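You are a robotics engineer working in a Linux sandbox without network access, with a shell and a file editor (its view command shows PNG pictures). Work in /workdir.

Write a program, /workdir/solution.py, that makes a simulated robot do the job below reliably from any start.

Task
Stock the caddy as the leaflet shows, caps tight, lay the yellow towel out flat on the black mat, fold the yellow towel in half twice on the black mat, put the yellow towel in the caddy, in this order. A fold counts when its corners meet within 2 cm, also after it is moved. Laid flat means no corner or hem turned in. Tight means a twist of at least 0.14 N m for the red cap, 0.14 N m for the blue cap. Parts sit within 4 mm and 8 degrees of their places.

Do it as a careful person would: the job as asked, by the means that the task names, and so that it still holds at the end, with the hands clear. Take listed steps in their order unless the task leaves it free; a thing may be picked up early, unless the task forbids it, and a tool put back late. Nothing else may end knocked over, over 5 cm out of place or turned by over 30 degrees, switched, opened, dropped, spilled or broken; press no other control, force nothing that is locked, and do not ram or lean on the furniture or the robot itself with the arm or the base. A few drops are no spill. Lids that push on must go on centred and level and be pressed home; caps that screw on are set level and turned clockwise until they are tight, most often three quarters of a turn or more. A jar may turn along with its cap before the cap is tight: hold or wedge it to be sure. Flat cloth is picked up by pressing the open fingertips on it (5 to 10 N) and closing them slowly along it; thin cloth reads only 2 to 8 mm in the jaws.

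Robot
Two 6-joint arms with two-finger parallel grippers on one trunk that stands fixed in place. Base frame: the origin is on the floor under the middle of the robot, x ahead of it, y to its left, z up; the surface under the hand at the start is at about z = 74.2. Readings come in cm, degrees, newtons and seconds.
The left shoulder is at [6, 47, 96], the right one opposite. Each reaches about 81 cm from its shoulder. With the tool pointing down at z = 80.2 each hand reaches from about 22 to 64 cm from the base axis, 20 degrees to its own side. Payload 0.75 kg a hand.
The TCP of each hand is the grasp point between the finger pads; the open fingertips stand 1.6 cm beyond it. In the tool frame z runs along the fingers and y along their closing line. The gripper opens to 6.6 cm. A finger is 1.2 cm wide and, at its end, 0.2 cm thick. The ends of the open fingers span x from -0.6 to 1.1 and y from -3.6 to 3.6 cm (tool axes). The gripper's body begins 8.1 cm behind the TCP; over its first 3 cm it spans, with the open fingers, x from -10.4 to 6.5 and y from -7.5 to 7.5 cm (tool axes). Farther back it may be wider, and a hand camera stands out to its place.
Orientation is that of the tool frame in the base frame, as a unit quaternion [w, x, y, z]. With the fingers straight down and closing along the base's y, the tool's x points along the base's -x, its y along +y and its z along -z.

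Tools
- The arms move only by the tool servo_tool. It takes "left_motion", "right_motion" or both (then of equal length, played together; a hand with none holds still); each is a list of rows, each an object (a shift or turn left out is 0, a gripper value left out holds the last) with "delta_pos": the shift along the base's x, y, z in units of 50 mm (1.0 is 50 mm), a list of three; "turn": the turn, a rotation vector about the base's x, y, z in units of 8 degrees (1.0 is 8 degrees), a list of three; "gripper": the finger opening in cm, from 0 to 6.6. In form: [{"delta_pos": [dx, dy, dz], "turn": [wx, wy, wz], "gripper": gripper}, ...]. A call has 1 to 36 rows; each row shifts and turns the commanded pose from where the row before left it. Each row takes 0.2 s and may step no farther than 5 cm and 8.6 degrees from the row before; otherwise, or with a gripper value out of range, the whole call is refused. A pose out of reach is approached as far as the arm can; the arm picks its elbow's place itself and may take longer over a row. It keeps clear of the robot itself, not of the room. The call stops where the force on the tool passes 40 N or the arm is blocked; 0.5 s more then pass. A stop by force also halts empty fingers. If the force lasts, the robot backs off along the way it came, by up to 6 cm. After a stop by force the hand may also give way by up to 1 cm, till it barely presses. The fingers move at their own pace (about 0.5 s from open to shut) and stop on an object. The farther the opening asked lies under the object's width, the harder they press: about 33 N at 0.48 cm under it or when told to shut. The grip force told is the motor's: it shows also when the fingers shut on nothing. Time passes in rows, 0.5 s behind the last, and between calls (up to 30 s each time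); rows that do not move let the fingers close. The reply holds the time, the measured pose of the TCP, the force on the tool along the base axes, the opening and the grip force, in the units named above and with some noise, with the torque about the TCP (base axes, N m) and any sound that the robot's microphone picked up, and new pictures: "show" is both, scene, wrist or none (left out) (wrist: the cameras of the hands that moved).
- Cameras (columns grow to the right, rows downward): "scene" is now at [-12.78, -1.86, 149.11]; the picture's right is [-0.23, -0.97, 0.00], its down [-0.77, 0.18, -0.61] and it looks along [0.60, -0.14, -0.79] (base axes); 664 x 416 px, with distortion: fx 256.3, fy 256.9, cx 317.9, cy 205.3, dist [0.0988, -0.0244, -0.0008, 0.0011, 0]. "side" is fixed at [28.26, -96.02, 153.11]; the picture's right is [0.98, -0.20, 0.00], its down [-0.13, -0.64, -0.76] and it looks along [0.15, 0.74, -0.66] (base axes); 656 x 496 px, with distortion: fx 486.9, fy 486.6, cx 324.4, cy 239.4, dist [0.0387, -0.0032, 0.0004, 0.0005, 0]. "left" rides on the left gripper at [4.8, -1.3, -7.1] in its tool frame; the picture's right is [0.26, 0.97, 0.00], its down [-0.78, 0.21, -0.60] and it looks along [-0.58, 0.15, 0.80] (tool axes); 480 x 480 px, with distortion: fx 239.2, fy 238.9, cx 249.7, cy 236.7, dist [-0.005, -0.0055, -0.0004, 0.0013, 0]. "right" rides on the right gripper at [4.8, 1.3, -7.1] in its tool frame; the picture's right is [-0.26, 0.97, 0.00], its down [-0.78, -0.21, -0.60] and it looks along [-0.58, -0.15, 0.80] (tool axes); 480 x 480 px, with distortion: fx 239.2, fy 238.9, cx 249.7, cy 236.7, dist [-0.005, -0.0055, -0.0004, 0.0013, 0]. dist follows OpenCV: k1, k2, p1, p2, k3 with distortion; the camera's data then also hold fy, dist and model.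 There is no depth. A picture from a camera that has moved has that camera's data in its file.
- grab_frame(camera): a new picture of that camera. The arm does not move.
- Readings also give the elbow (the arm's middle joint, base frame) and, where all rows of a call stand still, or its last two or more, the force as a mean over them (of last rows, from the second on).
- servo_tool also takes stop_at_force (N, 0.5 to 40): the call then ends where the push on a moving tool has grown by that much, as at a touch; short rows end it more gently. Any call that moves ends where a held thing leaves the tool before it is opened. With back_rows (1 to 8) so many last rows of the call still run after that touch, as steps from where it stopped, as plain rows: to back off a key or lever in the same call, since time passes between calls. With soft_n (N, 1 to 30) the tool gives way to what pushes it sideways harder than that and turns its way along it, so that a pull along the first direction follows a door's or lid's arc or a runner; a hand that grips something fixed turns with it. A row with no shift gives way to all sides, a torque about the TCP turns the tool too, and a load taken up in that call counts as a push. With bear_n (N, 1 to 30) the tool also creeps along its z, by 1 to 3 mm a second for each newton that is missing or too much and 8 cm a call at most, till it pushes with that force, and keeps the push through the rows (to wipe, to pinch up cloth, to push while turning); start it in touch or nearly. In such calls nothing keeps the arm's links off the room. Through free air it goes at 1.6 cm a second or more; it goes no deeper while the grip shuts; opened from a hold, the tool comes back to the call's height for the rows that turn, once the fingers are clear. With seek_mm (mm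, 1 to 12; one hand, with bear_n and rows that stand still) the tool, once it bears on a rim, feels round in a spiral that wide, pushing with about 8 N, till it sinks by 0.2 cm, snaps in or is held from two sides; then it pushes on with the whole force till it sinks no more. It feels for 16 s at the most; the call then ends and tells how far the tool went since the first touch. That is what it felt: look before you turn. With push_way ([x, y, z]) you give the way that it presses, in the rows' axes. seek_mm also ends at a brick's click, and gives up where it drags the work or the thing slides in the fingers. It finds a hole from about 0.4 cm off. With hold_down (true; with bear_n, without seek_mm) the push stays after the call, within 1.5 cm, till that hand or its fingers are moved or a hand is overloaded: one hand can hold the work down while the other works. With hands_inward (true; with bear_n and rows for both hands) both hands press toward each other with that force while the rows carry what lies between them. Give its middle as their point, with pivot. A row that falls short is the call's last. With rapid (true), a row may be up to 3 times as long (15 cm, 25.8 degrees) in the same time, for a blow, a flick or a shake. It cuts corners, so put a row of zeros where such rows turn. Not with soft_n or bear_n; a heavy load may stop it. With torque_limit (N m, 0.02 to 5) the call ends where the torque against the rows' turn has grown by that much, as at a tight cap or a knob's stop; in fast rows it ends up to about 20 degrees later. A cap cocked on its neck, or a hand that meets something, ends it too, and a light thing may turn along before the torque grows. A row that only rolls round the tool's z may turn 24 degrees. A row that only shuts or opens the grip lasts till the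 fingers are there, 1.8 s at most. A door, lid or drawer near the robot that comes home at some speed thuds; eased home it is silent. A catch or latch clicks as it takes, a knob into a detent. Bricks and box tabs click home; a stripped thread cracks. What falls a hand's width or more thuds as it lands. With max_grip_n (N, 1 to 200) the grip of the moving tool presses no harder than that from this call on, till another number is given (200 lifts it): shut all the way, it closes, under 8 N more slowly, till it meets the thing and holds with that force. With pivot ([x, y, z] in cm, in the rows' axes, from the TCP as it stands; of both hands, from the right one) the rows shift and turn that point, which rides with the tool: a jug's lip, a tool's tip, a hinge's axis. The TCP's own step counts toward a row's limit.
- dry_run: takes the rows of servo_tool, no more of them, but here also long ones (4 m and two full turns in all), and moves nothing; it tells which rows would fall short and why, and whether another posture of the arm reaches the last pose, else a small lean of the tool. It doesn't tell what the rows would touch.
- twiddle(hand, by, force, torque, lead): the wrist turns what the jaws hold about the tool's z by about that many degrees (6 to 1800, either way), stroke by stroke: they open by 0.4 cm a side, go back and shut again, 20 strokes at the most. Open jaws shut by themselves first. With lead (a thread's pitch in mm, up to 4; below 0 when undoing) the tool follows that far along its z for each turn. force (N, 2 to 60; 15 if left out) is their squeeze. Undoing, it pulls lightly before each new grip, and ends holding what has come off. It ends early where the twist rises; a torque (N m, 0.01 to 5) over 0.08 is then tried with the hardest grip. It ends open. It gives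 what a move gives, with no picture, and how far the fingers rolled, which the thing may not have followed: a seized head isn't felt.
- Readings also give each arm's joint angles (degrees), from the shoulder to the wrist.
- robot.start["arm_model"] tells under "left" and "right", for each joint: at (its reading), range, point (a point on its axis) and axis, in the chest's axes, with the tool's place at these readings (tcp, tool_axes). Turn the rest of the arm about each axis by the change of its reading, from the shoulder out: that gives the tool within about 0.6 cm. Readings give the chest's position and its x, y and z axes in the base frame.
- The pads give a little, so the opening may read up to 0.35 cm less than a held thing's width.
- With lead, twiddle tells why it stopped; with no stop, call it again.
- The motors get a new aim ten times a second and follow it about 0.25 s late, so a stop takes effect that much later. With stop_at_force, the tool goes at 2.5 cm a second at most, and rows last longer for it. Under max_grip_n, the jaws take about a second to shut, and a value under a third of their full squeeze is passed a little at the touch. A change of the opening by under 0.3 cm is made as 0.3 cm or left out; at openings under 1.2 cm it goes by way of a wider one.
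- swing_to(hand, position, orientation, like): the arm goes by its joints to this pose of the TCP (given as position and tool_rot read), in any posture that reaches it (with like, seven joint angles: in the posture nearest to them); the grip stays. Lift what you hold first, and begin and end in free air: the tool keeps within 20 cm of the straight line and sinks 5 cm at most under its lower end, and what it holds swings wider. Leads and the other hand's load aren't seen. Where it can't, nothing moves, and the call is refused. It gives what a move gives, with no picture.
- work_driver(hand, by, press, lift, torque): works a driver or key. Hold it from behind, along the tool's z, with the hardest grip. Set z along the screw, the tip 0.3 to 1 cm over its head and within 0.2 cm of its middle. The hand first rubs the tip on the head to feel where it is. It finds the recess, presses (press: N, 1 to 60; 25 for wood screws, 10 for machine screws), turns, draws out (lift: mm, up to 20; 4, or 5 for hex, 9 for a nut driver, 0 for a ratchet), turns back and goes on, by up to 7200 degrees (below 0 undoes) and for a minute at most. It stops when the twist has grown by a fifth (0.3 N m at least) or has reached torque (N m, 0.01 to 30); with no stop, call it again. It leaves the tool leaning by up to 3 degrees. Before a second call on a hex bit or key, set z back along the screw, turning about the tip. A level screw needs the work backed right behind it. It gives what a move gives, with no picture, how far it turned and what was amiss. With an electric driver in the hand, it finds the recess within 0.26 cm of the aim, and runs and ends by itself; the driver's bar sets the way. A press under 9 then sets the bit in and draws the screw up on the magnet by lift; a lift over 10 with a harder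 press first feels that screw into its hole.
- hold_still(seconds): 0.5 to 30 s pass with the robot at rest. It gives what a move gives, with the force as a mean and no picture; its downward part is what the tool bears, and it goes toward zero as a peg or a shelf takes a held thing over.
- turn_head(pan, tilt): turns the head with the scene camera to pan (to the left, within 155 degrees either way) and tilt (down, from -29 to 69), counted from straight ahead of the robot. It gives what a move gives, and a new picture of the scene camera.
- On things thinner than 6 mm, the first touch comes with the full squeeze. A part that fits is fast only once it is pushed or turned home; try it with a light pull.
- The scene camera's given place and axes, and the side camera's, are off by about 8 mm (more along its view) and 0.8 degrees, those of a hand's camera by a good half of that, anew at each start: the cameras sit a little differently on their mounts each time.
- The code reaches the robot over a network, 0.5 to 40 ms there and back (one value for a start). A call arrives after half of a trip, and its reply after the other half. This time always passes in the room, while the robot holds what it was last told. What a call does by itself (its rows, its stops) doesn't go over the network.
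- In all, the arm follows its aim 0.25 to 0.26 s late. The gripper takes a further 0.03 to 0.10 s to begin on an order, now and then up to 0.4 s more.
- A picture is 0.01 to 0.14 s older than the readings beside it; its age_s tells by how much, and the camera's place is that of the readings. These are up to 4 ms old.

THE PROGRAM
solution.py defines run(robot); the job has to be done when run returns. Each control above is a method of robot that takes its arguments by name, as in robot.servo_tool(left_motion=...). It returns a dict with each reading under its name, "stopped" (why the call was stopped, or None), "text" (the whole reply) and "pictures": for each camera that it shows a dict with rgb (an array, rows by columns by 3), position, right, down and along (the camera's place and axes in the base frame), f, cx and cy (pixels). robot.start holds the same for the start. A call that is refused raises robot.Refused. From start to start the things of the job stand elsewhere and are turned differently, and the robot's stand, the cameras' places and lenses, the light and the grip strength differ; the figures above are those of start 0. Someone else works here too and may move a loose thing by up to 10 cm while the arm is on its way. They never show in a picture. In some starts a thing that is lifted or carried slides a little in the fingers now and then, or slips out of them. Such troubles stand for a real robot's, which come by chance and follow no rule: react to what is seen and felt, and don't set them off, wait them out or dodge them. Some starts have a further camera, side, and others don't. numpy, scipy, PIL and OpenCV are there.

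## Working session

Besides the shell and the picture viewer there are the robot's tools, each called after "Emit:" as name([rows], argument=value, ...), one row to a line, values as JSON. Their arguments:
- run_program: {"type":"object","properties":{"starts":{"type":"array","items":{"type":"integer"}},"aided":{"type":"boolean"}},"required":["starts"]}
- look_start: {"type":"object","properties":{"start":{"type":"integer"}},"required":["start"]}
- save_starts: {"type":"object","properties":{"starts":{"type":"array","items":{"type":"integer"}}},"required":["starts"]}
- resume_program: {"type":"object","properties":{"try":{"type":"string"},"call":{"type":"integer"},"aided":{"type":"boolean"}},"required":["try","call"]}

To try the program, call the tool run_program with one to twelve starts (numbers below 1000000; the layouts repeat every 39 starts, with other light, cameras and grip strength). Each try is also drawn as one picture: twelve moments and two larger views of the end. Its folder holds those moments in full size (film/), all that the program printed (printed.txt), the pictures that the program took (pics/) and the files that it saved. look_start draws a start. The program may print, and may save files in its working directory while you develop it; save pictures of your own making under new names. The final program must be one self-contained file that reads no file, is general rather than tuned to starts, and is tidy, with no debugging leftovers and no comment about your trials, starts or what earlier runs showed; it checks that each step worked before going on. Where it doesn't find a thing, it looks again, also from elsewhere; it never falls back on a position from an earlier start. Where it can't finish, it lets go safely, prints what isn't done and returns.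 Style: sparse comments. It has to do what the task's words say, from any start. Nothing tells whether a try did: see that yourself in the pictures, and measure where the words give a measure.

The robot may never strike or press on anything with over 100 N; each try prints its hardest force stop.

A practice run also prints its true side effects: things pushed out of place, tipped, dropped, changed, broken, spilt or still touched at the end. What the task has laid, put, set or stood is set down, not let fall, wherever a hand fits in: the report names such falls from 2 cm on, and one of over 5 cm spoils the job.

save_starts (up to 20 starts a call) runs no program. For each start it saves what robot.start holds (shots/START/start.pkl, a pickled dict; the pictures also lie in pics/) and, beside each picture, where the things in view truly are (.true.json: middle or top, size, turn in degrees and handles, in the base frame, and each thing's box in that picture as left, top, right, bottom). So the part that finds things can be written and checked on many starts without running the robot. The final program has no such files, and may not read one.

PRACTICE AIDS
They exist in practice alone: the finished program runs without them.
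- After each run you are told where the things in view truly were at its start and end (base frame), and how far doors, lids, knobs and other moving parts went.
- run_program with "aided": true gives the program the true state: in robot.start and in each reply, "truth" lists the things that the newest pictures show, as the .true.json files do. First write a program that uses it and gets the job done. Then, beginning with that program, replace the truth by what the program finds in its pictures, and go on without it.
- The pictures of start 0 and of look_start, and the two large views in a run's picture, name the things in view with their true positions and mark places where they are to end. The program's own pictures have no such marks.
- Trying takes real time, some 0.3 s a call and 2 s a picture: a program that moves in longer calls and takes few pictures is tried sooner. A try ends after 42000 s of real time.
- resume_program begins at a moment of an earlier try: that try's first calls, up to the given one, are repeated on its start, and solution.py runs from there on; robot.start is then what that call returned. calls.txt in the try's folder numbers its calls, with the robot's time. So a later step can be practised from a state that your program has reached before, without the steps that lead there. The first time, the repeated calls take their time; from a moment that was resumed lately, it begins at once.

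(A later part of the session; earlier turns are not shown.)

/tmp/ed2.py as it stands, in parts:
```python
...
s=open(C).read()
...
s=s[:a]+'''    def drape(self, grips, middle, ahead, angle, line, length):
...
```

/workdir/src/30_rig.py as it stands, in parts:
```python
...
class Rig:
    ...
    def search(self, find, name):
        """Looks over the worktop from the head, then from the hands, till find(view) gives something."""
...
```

```bash
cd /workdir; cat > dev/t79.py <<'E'
import sys,re,json,glob,numpy as np,itertools
def own(l):
    m=re.search(r'own (\[\[.*\]\])',l); return np.array(json.loads(m.group(1))) if m else None
f=lambda v:'(%4.1f %4.1f)'%(v[0],v[1])
for d in sorted(glob.glob(f'runs/{sys.argv[1]}_start*'),key=lambda s:int(s.split('start')[1])):
    L=open(d+'/notes.txt').read().split('\n'); ends=[i for i,l in enumerate(L) if ' ends ' in l]
    for e in ends[:1]:
        nx=[i for i in range(e,len(L)) if '@survey' in L[i]][0]
        c=own(L[nx]); o=np.argsort(c[:,0]); near,far=o[:2],o[2:]
        ov=own(L[max(i for i in range(e) if '@over' in L[i])]); key=lambda k:ov[k,2]
        near=sorted(near,key=key); far=sorted(far,key=key); order=[far[0],far[1],near[1],near[0]]
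        c=c[order]; print(d[5:],'strip far',f(c[1]-c[0]),'near',f(c[2]-c[3])); n=0
        for l in L[nx+1:]:
            w=l.split()
            if len(w)<2 or w[1] not in('@creased','@leant','@hang','@drawn','@over','@freed','@patted','@survey','@stowed') or w[2]=='left': continue
            c=own(l)[order]
            if w[1]=='@patted' and n==0: n=1; continue
            print(f'    {w[1]:8} far {f(c[1]-c[0])} near {f(c[2]-c[3])} top-low {f(c[2]-c[0])} z',np.round(c[:,2]-74,1))
E
python3 dev/t79.py 060 | grep -v -E "@leant|@drawn|@creased"
```

```text
060_start2 strip far (-0.7 -1.8) near (-0.7  0.6)
    @hang    far ( 2.7  0.5) near (-0.9 -1.0) top-low (-5.0  5.7) z [ 5.9  7.5 33.4 32.6]
    @over    far ( 3.3  2.5) near (-0.9 -1.0) top-low ( 2.4  4.4) z [0.4 0.3 5.4 4.7]
    @hang    far (-0.2  3.9) near (-0.9 -1.1) top-low (-9.5  3.4) z [ 6.2  7.8 33.5 32.7]
    @over    far ( 3.5  2.8) near (-0.9 -1.2) top-low ( 2.6  4.2) z [0.3 0.3 5.6 4.7]
    @hang    far ( 2.0  3.3) near (-0.9 -1.2) top-low (-4.1  5.0) z [ 5.5  7.3 33.5 32.7]
    @over    far ( 3.9 -3.7) near (-0.9 -1.3) top-low ( 4.0  1.6) z [0.3 1.  5.4 4.6]
    @freed   far ( 4.0 -3.8) near (-0.7 -1.0) top-low (-0.7  0.4) z [0.3 0.9 0.6 0.4]
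    @patted  far ( 4.1 -4.0) near (-0.4 -2.0) top-low (-1.0  0.2) z [0.3 1.  0.3 0.3]
    @survey  far ( 4.1 -4.0) near (-0.4 -2.0) top-low (-1.0  0.2) z [0.3 1.  0.3 0.3]
    @freed   far ( 3.6 -4.0) near ( 0.0 -2.5) top-low (-0.8 -0.4) z [0.3 0.9 0.4 0.3]
    @patted  far ( 3.6 -4.0) near ( 0.0 -2.5) top-low (-0.8 -0.4) z [0.3 0.9 0.4 0.3]
    @hang    far ( 0.7  2.0) near ( 3.2  1.2) top-low (-0.2  2.7) z [21.2 21.8 22.2 14.7]
    @freed   far ( 2.2 -4.5) near (-2.4 -7.5) top-low ( 0.7 -2.6) z [0.5 1.2 0.5 0.5]
    @patted  far ( 2.6 -5.0) near (-2.7 -7.3) top-low ( 0.5 -2.4) z [0.5 1.3 0.5 0.5]
    @stowed  far ( 2.6 -5.0) near (-2.7 -7.3) top-low ( 0.5 -2.4) z [0.5 1.3 0.5 0.5]
060_start3 strip far (-1.3 -1.9) near (-1.8  0.4)
060_start4 strip far (-1.2 -0.1) near (-0.5  1.4)
    @hang    far (-0.2  0.1) near ( 1.5  1.5) top-low ( 0.9  5.5) z [ 6.1  5.5 33.6 32.9]
    @over    far (-0.4 -1.3) near ( 1.5  1.5) top-low ( 3.9  5.3) z [0.5 0.8 5.8 5.1]
    @freed   far (-0.5 -1.2) near ( 0.6  1.4) top-low ( 0.4  2.3) z [0.5 0.7 1.5 0.8]
    @patted  far (-0.5 -1.2) near ( 0.7  1.1) top-low ( 0.0  2.0) z [0.5 0.7 0.9 0.5]
    @survey  far (-0.5 -1.2) near ( 0.7  1.1) top-low ( 0.0  2.0) z [0.5 0.7 0.9 0.5]
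    @hang    far ( 3.9 -5.4) near (-4.8 -10.7) top-low ( 1.8  0.9) z [ 0.2 24.2  1.8  0.7]
    @freed   far (-7.8 -19.4) near (-7.5 -11.2) top-low ( 0.6 -0.9) z [0.1 3.1 1.3 0.3]
    @patted  far (-7.9 -19.1) near (-7.5 -11.2) top-low ( 0.6 -0.9) z [0.1 2.7 1.3 0.3]
    @stowed  far (-7.9 -19.1) near (-7.5 -11.2) top-low ( 0.6 -0.9) z [0.1 2.7 1.3 0.3]
060_start7 strip far ( 0.3 -1.6) near (-0.5  0.8)
    @hang    far (-2.1 -3.2) near (-0.2  0.2) top-low (-2.5 -0.5) z [ 6.2  7.1 33.4 33.3]
    @over    far ( 3.2 -2.6) near (-0.2  0.2) top-low ( 0.4  4.5) z [1.3 0.3 5.5 5.4]
    @hang    far (-3.6 -4.2) near (-0.1  0.2) top-low (-3.0 -2.0) z [ 5.9  6.8 33.5 33.3]
    @over    far ( 1.5 -6.8) near (-0.1  0.1) top-low ( 1.0  0.7) z [1.4 0.3 5.3 5.1]
    @hang    far (-5.0 -4.6) near (-0.1  0.1) top-low (-3.6 -1.6) z [ 6.   7.1 33.4 33.2]
    @over    far ( 1.2 -7.2) near (-0.1  0.2) top-low ( 1.1  1.1) z [1.2 0.3 5.5 5.3]
    @freed   far ( 1.2 -7.2) near (-0.5  1.7) top-low (-2.4  3.8) z [1.2 0.3 0.6 0.9]
    @patted  far ( 1.2 -7.1) near (-1.3  0.6) top-low (-3.1  2.5) z [1.  0.3 0.4 0.5]
    @survey  far ( 1.1 -7.1) near (-1.5  0.3) top-low (-1.9  2.0) z [1.2 0.3 1.2 1. ]
060_start8 strip far (-0.1 -0.2) near ( 0.1 -0.5)
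    @hang    far (-2.2 -4.4) near ( 0.5  0.7) top-low (-1.3 -0.9) z [ 5.5  5.2 33.2 32.9]
    @over    far ( 0.0 -6.1) near ( 0.6  0.7) top-low ( 3.3  2.1) z [0.8 0.3 5.1 4.8]
    @hang    far (-3.3 -3.0) near ( 0.6  0.6) top-low (-2.3 -0.6) z [ 5.4  4.7 33.2 32.8]
    @over    far (-0.5 -5.3) near ( 0.7  0.6) top-low ( 3.0  2.6) z [0.8 0.3 5.1 4.7]
    @hang    far (-3.3 -3.6) near ( 0.7  0.6) top-low (-2.2 -0.4) z [ 5.3  4.7 33.2 32.7]
    @over    far (-0.4 -5.4) near ( 0.7  0.7) top-low ( 3.2  2.6) z [0.8 0.3 5.2 4.7]
    @freed   far (-0.4 -5.3) near ( 0.4  0.5) top-low ( 0.1 -0.6) z [0.6 0.3 1.3 1. ]
    @patted  far (-0.6 -5.1) near ( 0.0  0.0) top-low ( 0.0 -1.1) z [0.6 0.3 1.5 1.3]
    @survey  far (-0.4 -5.3) near (-0.4  0.1) top-low (-0.8 -0.8) z [0.6 0.3 1.3 1.1]
    @hang    far ( 0.2 -5.9) near (-3.9 -16.9) top-low (-4.7  5.4) z [ 0.9 23.6  0.6  0.3]
    @freed   far (-12.6 -18.8) near (-6.8 -15.7) top-low (-4.9  5.3) z [0.6 1.9 0.3 0.3]
    @patted  far (-12.6 -18.6) near (-6.8 -15.7) top-low (-4.9  5.3) z [0.6 0.8 0.3 0.3]
    @stowed  far (-12.6 -18.6) near (-6.8 -15.7) top-low (-4.9  5.3) z [0.6 0.8 0.3 0.3]
060_start9 strip far (-0.3  0.4) near ( 0.6 -0.6)
    @hang    far ( 2.4 -1.3) near ( 0.9 -0.1) top-low ( 2.7  4.0) z [ 5.5  5.5 35.2 32.9]
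    @over    far ( 0.3 -0.3) near ( 1.1 -0.4) top-low ( 4.5  5.2) z [0.6 0.4 7.2 5. ]
    @freed   far ( 0.3 -0.3) near ( 0.7 -0.4) top-low ( 1.0  2.4) z [0.6 0.5 3.6 0.7]
    @patted  far ( 0.3 -0.3) near ( 0.4 -0.7) top-low ( 0.4  2.1) z [0.5 0.5 2.9 0.6]
    @survey  far ( 1.1 -0.9) near ( 0.1  0.5) top-low ( 0.3  3.5) z [0.6 0.4 3.6 0.6]
    @hang    far (-1.5 -1.7) near (-7.2 -2.2) top-low ( 2.6  5.1) z [24.5 22.4  0.6  1.4]
    @freed   far (-0.1  0.2) near (-3.9 -2.2) top-low (17.6 18.8) z [3.1 0.5 0.6 3.2]
    @patted  far (-0.4  0.5) near (-3.9 -2.3) top-low (17.2 19.0) z [3.1 0.5 0.6 3.2]
    @stowed  far (-0.4  0.5) near (-3.9 -2.3) top-low (17.2 19.0) z [3.1 0.5 0.6 3.2]
060_start12 strip far (-0.3  0.4) near (-0.1 -0.4)
    @hang    far ( 0.1 -4.9) near ( 1.2  0.0) top-low (-0.7 -4.5) z [ 6.3  4.9 33.7 33.2]
    @over    far (-1.4 -2.7) near ( 1.2  0.0) top-low ( 1.6 -5.1) z [2.6 2.3 5.6 5.2]
    @hang    far (-2.0 -3.6) near ( 1.0  0.2) top-low (-2.9 -5.2) z [ 6.4  4.7 33.8 33.2]
    @over    far (-1.6 -3.0) near ( 1.0  0.3) top-low ( 2.4 -3.9) z [1.4 0.9 5.7 5.1]
    @hang    far (-2.0 -3.0) near ( 0.9  0.2) top-low (-3.3 -5.3) z [ 6.3  4.5 33.8 33.1]
    @over    far (-1.7 -3.0) near ( 1.0  0.2) top-low ( 2.0 -4.3) z [1.4 0.9 5.9 5.2]
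    @freed   far (-1.6 -4.4) near ( 0.9  0.2) top-low (-0.5 -7.4) z [1.  0.5 2.2 1.7]
    @patted  far (-1.7 -4.5) near ( 1.3 -0.5) top-low (-0.7 -7.7) z [1.  0.4 1.6 0.6]
    @survey  far (-2.1 -4.6) near ( 1.0 -0.4) top-low (-1.9 -7.3) z [1.  0.5 2.  1.3]
060_start21 strip far (-1.2  0.4) near ( 1.2 -0.3)
    @hang    far ( 0.5 -2.7) near ( 0.7 -0.3) top-low ( 0.8  3.2) z [ 5.1  7.4 34.6 32.8]
    @over    far ( 2.7 -2.3) near ( 0.7 -0.3) top-low ( 4.9  3.6) z [0.3 0.6 6.5 4.7]
    @hang    far (-1.1 -1.5) near ( 0.8 -0.2) top-low (-2.2  4.0) z [ 5.   7.2 34.6 32.9]
    @over    far ( 2.6 -2.3) near ( 0.8 -0.2) top-low ( 4.3  5.0) z [0.3 0.6 6.5 4.8]
    @hang    far (-1.2 -0.8) near ( 0.9 -0.1) top-low (-2.0  4.4) z [ 5.   7.1 34.6 32.9]
    @over    far ( 2.5 -2.1) near ( 0.9  0.0) top-low ( 4.2  4.9) z [0.4 0.6 6.5 4.8]
    @freed   far ( 2.5 -2.1) near ( 0.2  0.3) top-low ( 0.8  2.5) z [0.4 0.6 2.3 0.9]
    @patted  far ( 2.5 -2.1) near (-0.4  0.1) top-low ( 0.2  1.5) z [0.4 0.7 1.  0.6]
    @survey  far ( 2.5 -2.1) near (-0.4  0.1) top-low ( 0.2  1.5) z [0.4 0.7 1.  0.6]
    @hang    far ( 0.8  0.8) near (-0.1 -0.2) top-low ( 0.2  0.4) z [23.2 23.3 23.2 23. ]
    @freed   far ( 1.4  0.1) near (-0.6 -0.8) top-low (-0.5  0.4) z [1.8 0.8 1.7 1.4]
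    @patted  far ( 0.7  0.7) near (-0.5 -0.2) top-low (-1.0  1.7) z [0.8 0.5 0.5 0.7]
    @stowed  far ( 0.7  0.7) near (-0.5 -0.2) top-low (-1.0  1.7) z [0.8 0.5 0.5 0.7]
060_start27 strip far (-1.2  0.7) near (-2.3  0.2)
    @hang    far ( 0.1 -5.4) near (-1.0 -1.2) top-low ( 0.2 -1.7) z [ 5.1  8.3 35.  33.7]
    @over    far ( 3.3 -2.4) near (-0.9 -1.2) top-low ( 2.3  3.9) z [0.8 1.1 7.  5.7]
    @hang    far (-0.8 -2.9) near (-0.9 -1.1) top-low (-1.0 -1.8) z [ 5.   8.  35.  33.8]
    @over    far ( 3.6 -2.5) near (-0.9 -1.1) top-low ( 1.7  4.6) z [0.7 1.1 7.  5.8]
    @hang    far (-0.7 -1.9) near (-0.9 -1.2) top-low (-1.9  0.1) z [ 4.9  7.8 35.1 33.9]
    @over    far ( 3.9 -3.0) near (-0.9 -1.1) top-low ( 2.6  4.0) z [0.7 1.1 7.  5.8]
    @freed   far ( 3.8 -2.9) near (-0.8 -1.6) top-low ( 0.1 -0.2) z [0.6 1.1 1.5 1.8]
    @patted  far ( 3.8 -2.9) near (-1.5 -1.5) top-low (-0.8  0.0) z [0.6 1.1 1.5 1.7]
    @survey  far ( 3.8 -2.9) near (-1.5 -1.5) top-low (-0.8  0.0) z [0.6 1.1 1.5 1.7]
    @hang    far ( 1.6  1.2) near (-1.4 -1.2) top-low ( 0.0  0.2) z [21.2 21.7 22.6 23. ]
    @freed   far ( 3.3 -2.1) near (-1.1 -1.4) top-low ( 1.1 -2.4) z [0.5 1.2 1.  1.6]
    @patted  far ( 3.6 -2.7) near (-1.7 -1.2) top-low ( 0.8 -2.4) z [0.5 1.3 0.7 1.3]
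    @stowed  far ( 3.6 -2.7) near (-1.7 -1.2) top-low ( 0.8 -2.4) z [0.5 1.3 0.7 1.3]
060_start29 strip far (-0.5  0.4) near (-0.4  0.5)
    @hang    far ( 7.4 -7.0) near ( 0.5 -0.6) top-low ( 2.8  0.7) z [ 6.6  7.4 35.3 32.3]
    @over    far ( 0.8 -2.3) near ( 0.6 -0.6) top-low ( 1.9  4.5) z [0.8 0.3 7.1 4.2]
    @hang    far ( 5.5 -1.0) near ( 0.7 -0.5) top-low (-2.0  6.0) z [ 6.5  7.2 35.3 32.3]
    @over    far ( 0.7 -2.5) near ( 0.6 -0.5) top-low ( 2.2  4.1) z [0.8 0.3 7.2 4.2]
    @hang    far (11.9  1.1) near ( 0.7 -0.5) top-low ( 1.5  4.0) z [ 5.7  6.9 35.3 32.2]
    @over    far ( 1.5  1.3) near ( 0.6 -0.6) top-low ( 2.7  2.4) z [2.4 0.3 7.1 4.1]
    @freed   far ( 1.7  1.4) near ( 0.9 -1.4) top-low ( 0.1  0.4) z [2.  0.3 3.4 0.9]
    @patted  far ( 1.6  1.7) near ( 0.2 -0.5) top-low (-0.5  0.8) z [1.4 0.3 3.1 0.8]
    @survey  far ( 2.1  1.1) near (-0.7  0.0) top-low (-1.4  1.4) z [1.3 0.3 2.8 0.8]
    @hang    far ( 0.7  0.8) near (-0.8 -0.7) top-low (-0.9 -0.5) z [24.1 21.9 23.8 22.6]
    @freed   far ( 1.4  0.3) near (-1.6 -0.6) top-low (-1.6  0.9) z [1.9 0.5 1.2 0.6]
    @patted  far ( 0.8  1.1) near (-3.1  0.6) top-low (-3.1  2.6) z [0.5 0.5 0.5 0.5]
    @stowed  far ( 0.8  1.1) near (-3.1  0.6) top-low (-3.1  2.6) z [0.5 0.5 0.5 0.5]
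060_start30 strip far ( 0.0  0.3) near ( 0.2  0.4)
    @hang    far ( 2.3 -1.8) near (-0.5 -0.1) top-low ( 0.4  2.3) z [ 7.6  7.2 34.9 32.9]
    @over    far ( 0.0 -0.5) near (-0.5 -0.2) top-low ( 0.2  5.8) z [1.  0.4 6.6 4.6]
    @freed   far ( 0.0 -0.5) near (-2.1  0.7) top-low (-1.3  5.7) z [1.  0.4 2.  0.6]
    @patted  far ( 0.0 -0.5) near (-2.6  0.5) top-low (-1.3  5.2) z [1.  0.4 1.6 0.6]
    @survey  far ( 0.0 -0.5) near (-2.6  0.5) top-low (-1.3  5.2) z [1.  0.4 1.6 0.6]
    @hang    far (-0.9 -0.7) near (-0.2  1.7) top-low (-5.0  7.8) z [24.1 22.6  0.7  0.6]
    @freed   far (-0.8  0.2) near ( 0.7  2.2) top-low ( 7.7 23.2) z [2.5 1.3 0.3 0.1]
    @patted  far ( 0.6  0.6) near ( 0.7  2.2) top-low ( 8.0 23.2) z [1.8 0.8 0.3 0.1]
    @stowed  far ( 0.6  0.6) near ( 0.7  2.2) top-low ( 8.0 23.2) z [1.8 0.8 0.3 0.1]
```

```bash
cd /workdir; wc -l src/*.py dev/cloth_v1[3-6].py; cat dev/foot.py; cat dev/build.sh
```

```text
   132 src/10_base.py
   308 src/20_vision.py
   241 src/30_rig.py
   317 src/40_parts.py
   778 src/50_cloth.py
    33 src/90_main.py
   676 dev/cloth_v13.py
   746 dev/cloth_v14.py
   788 dev/cloth_v15.py
   778 dev/cloth_v16.py
  4797 total


# ---- development harness
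import pickle, traceback, time as _time
LOG, TRUTH, NOTES = [], {}, []
np.set_printoptions(suppress=True, precision=2, linewidth=200)
def _fmt(a):
    if isinstance(a, (float, np.floating)): return '%.2f' % a
    if isinstance(a, np.ndarray) and a.ndim == 1: return '[' + ' '.join('%.2f' % x for x in a) + ']'
    return str(a).replace('\n', ' ')
def note(*a):
    NOTES.append('%d %s' % (len(LOG) - 1, ' '.join(map(_fmt, a))))
    if ECHO: print(NOTES[-1])
ECHO = False
def truth(name, key):
    return np.array(TRUTH[name][key], float) if name in TRUTH and key in TRUTH[name] else np.full(3, np.nan)
def _tn(part): return part.colour + (' cap' if part.kind == 'cap' else ' sample bottle')
def foot_of(part): return truth(_tn(part), 'centre') - part.height / 2 * UP
def well_of(part): return at_height(truth('black mat', 'top') + vec(7.97, -36.5 + (5.79 if part.colour == 'red' else -5.79), 0), CADDY_TOP)
def yaws(part): return 'yaw cap %s bottle %s tilt %s' % (truth(part.colour + ' cap', 'yaw'), truth(part.colour + ' sample bottle', 'yaw'), truth(part.colour + ' cap', 'tilt'))
OPT = {"rounds": 20, "late": 260, "order": 1, "again": 0, "rehang": 2}
def choose(rig): OPT["order"] = 1 - 2 * (int(abs(rig.scene_error[0]) * 1e4) % 2); note("OPT", OPT)
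def clock(): return max(e['reply'].get('clock', 0) for e in LOG[-12:])
def towel():
    t = TRUTH.get('yellow towel', {})
    return 'open %s top %s own %s' % (t.get('lies_open'), t.get('top_z'), str(t.get('own_corners')).replace(' ', ''))
def report(tag, shape): note('@' + tag, shape.area, towel())
def snap(rig, arm, tag):
    rig.picture(arm.name if arm else 'scene')
    if not arm:
        try: rig.picture('side')
        except Exception: pass
    note('@' + tag, arm.name if arm else '', towel())
class _Tap:
    def __init__(self, robot):
        self._r, self.Refused, self.start = robot, robot.Refused, robot.start
        self._keep('start', {}, robot.start)
    def _keep(self, name, args, reply):
        r = dict(reply); r['pictures'] = {c: {k: v for k, v in p.items() if k != 'rgb'} for c, p in reply.get('pictures', {}).items()}
        LOG.append({'call': name, 'args': args, 'reply': r, 'real': _time.time()})
        for t in reply.get('truth') or []: TRUTH[t['name']] = t
    def __getattr__(self, name):
        def call(**args):
            reply = getattr(self._r, name)(**args); self._keep(name, args, reply); return reply
        return call
_run = run
def run(robot):
    try:
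        _run(_Tap(robot))
    except Exception:
        note('EXC', traceback.format_exc()); print(traceback.format_exc()[-330:])
    finally:
        if not ECHO:
            pickle.dump(LOG, open('log.pkl', 'wb')); open('notes.txt', 'w').write('\n'.join(NOTES) + '\n')
#!/bin/bash
# dev/build.sh [main file] -> dev build;  dev/build.sh final -> clean build
cd /workdir
if [ "$1" = final ]; then cat src/[1-9]*.py | grep -v '#dbg' > solution.py
else cat src/[1-8]*.py ${1:-src/90_main.py} dev/foot.py > solution.py; fi
python3 -c "import ast;ast.parse(open('solution.py').read())" && wc -l solution.py
```

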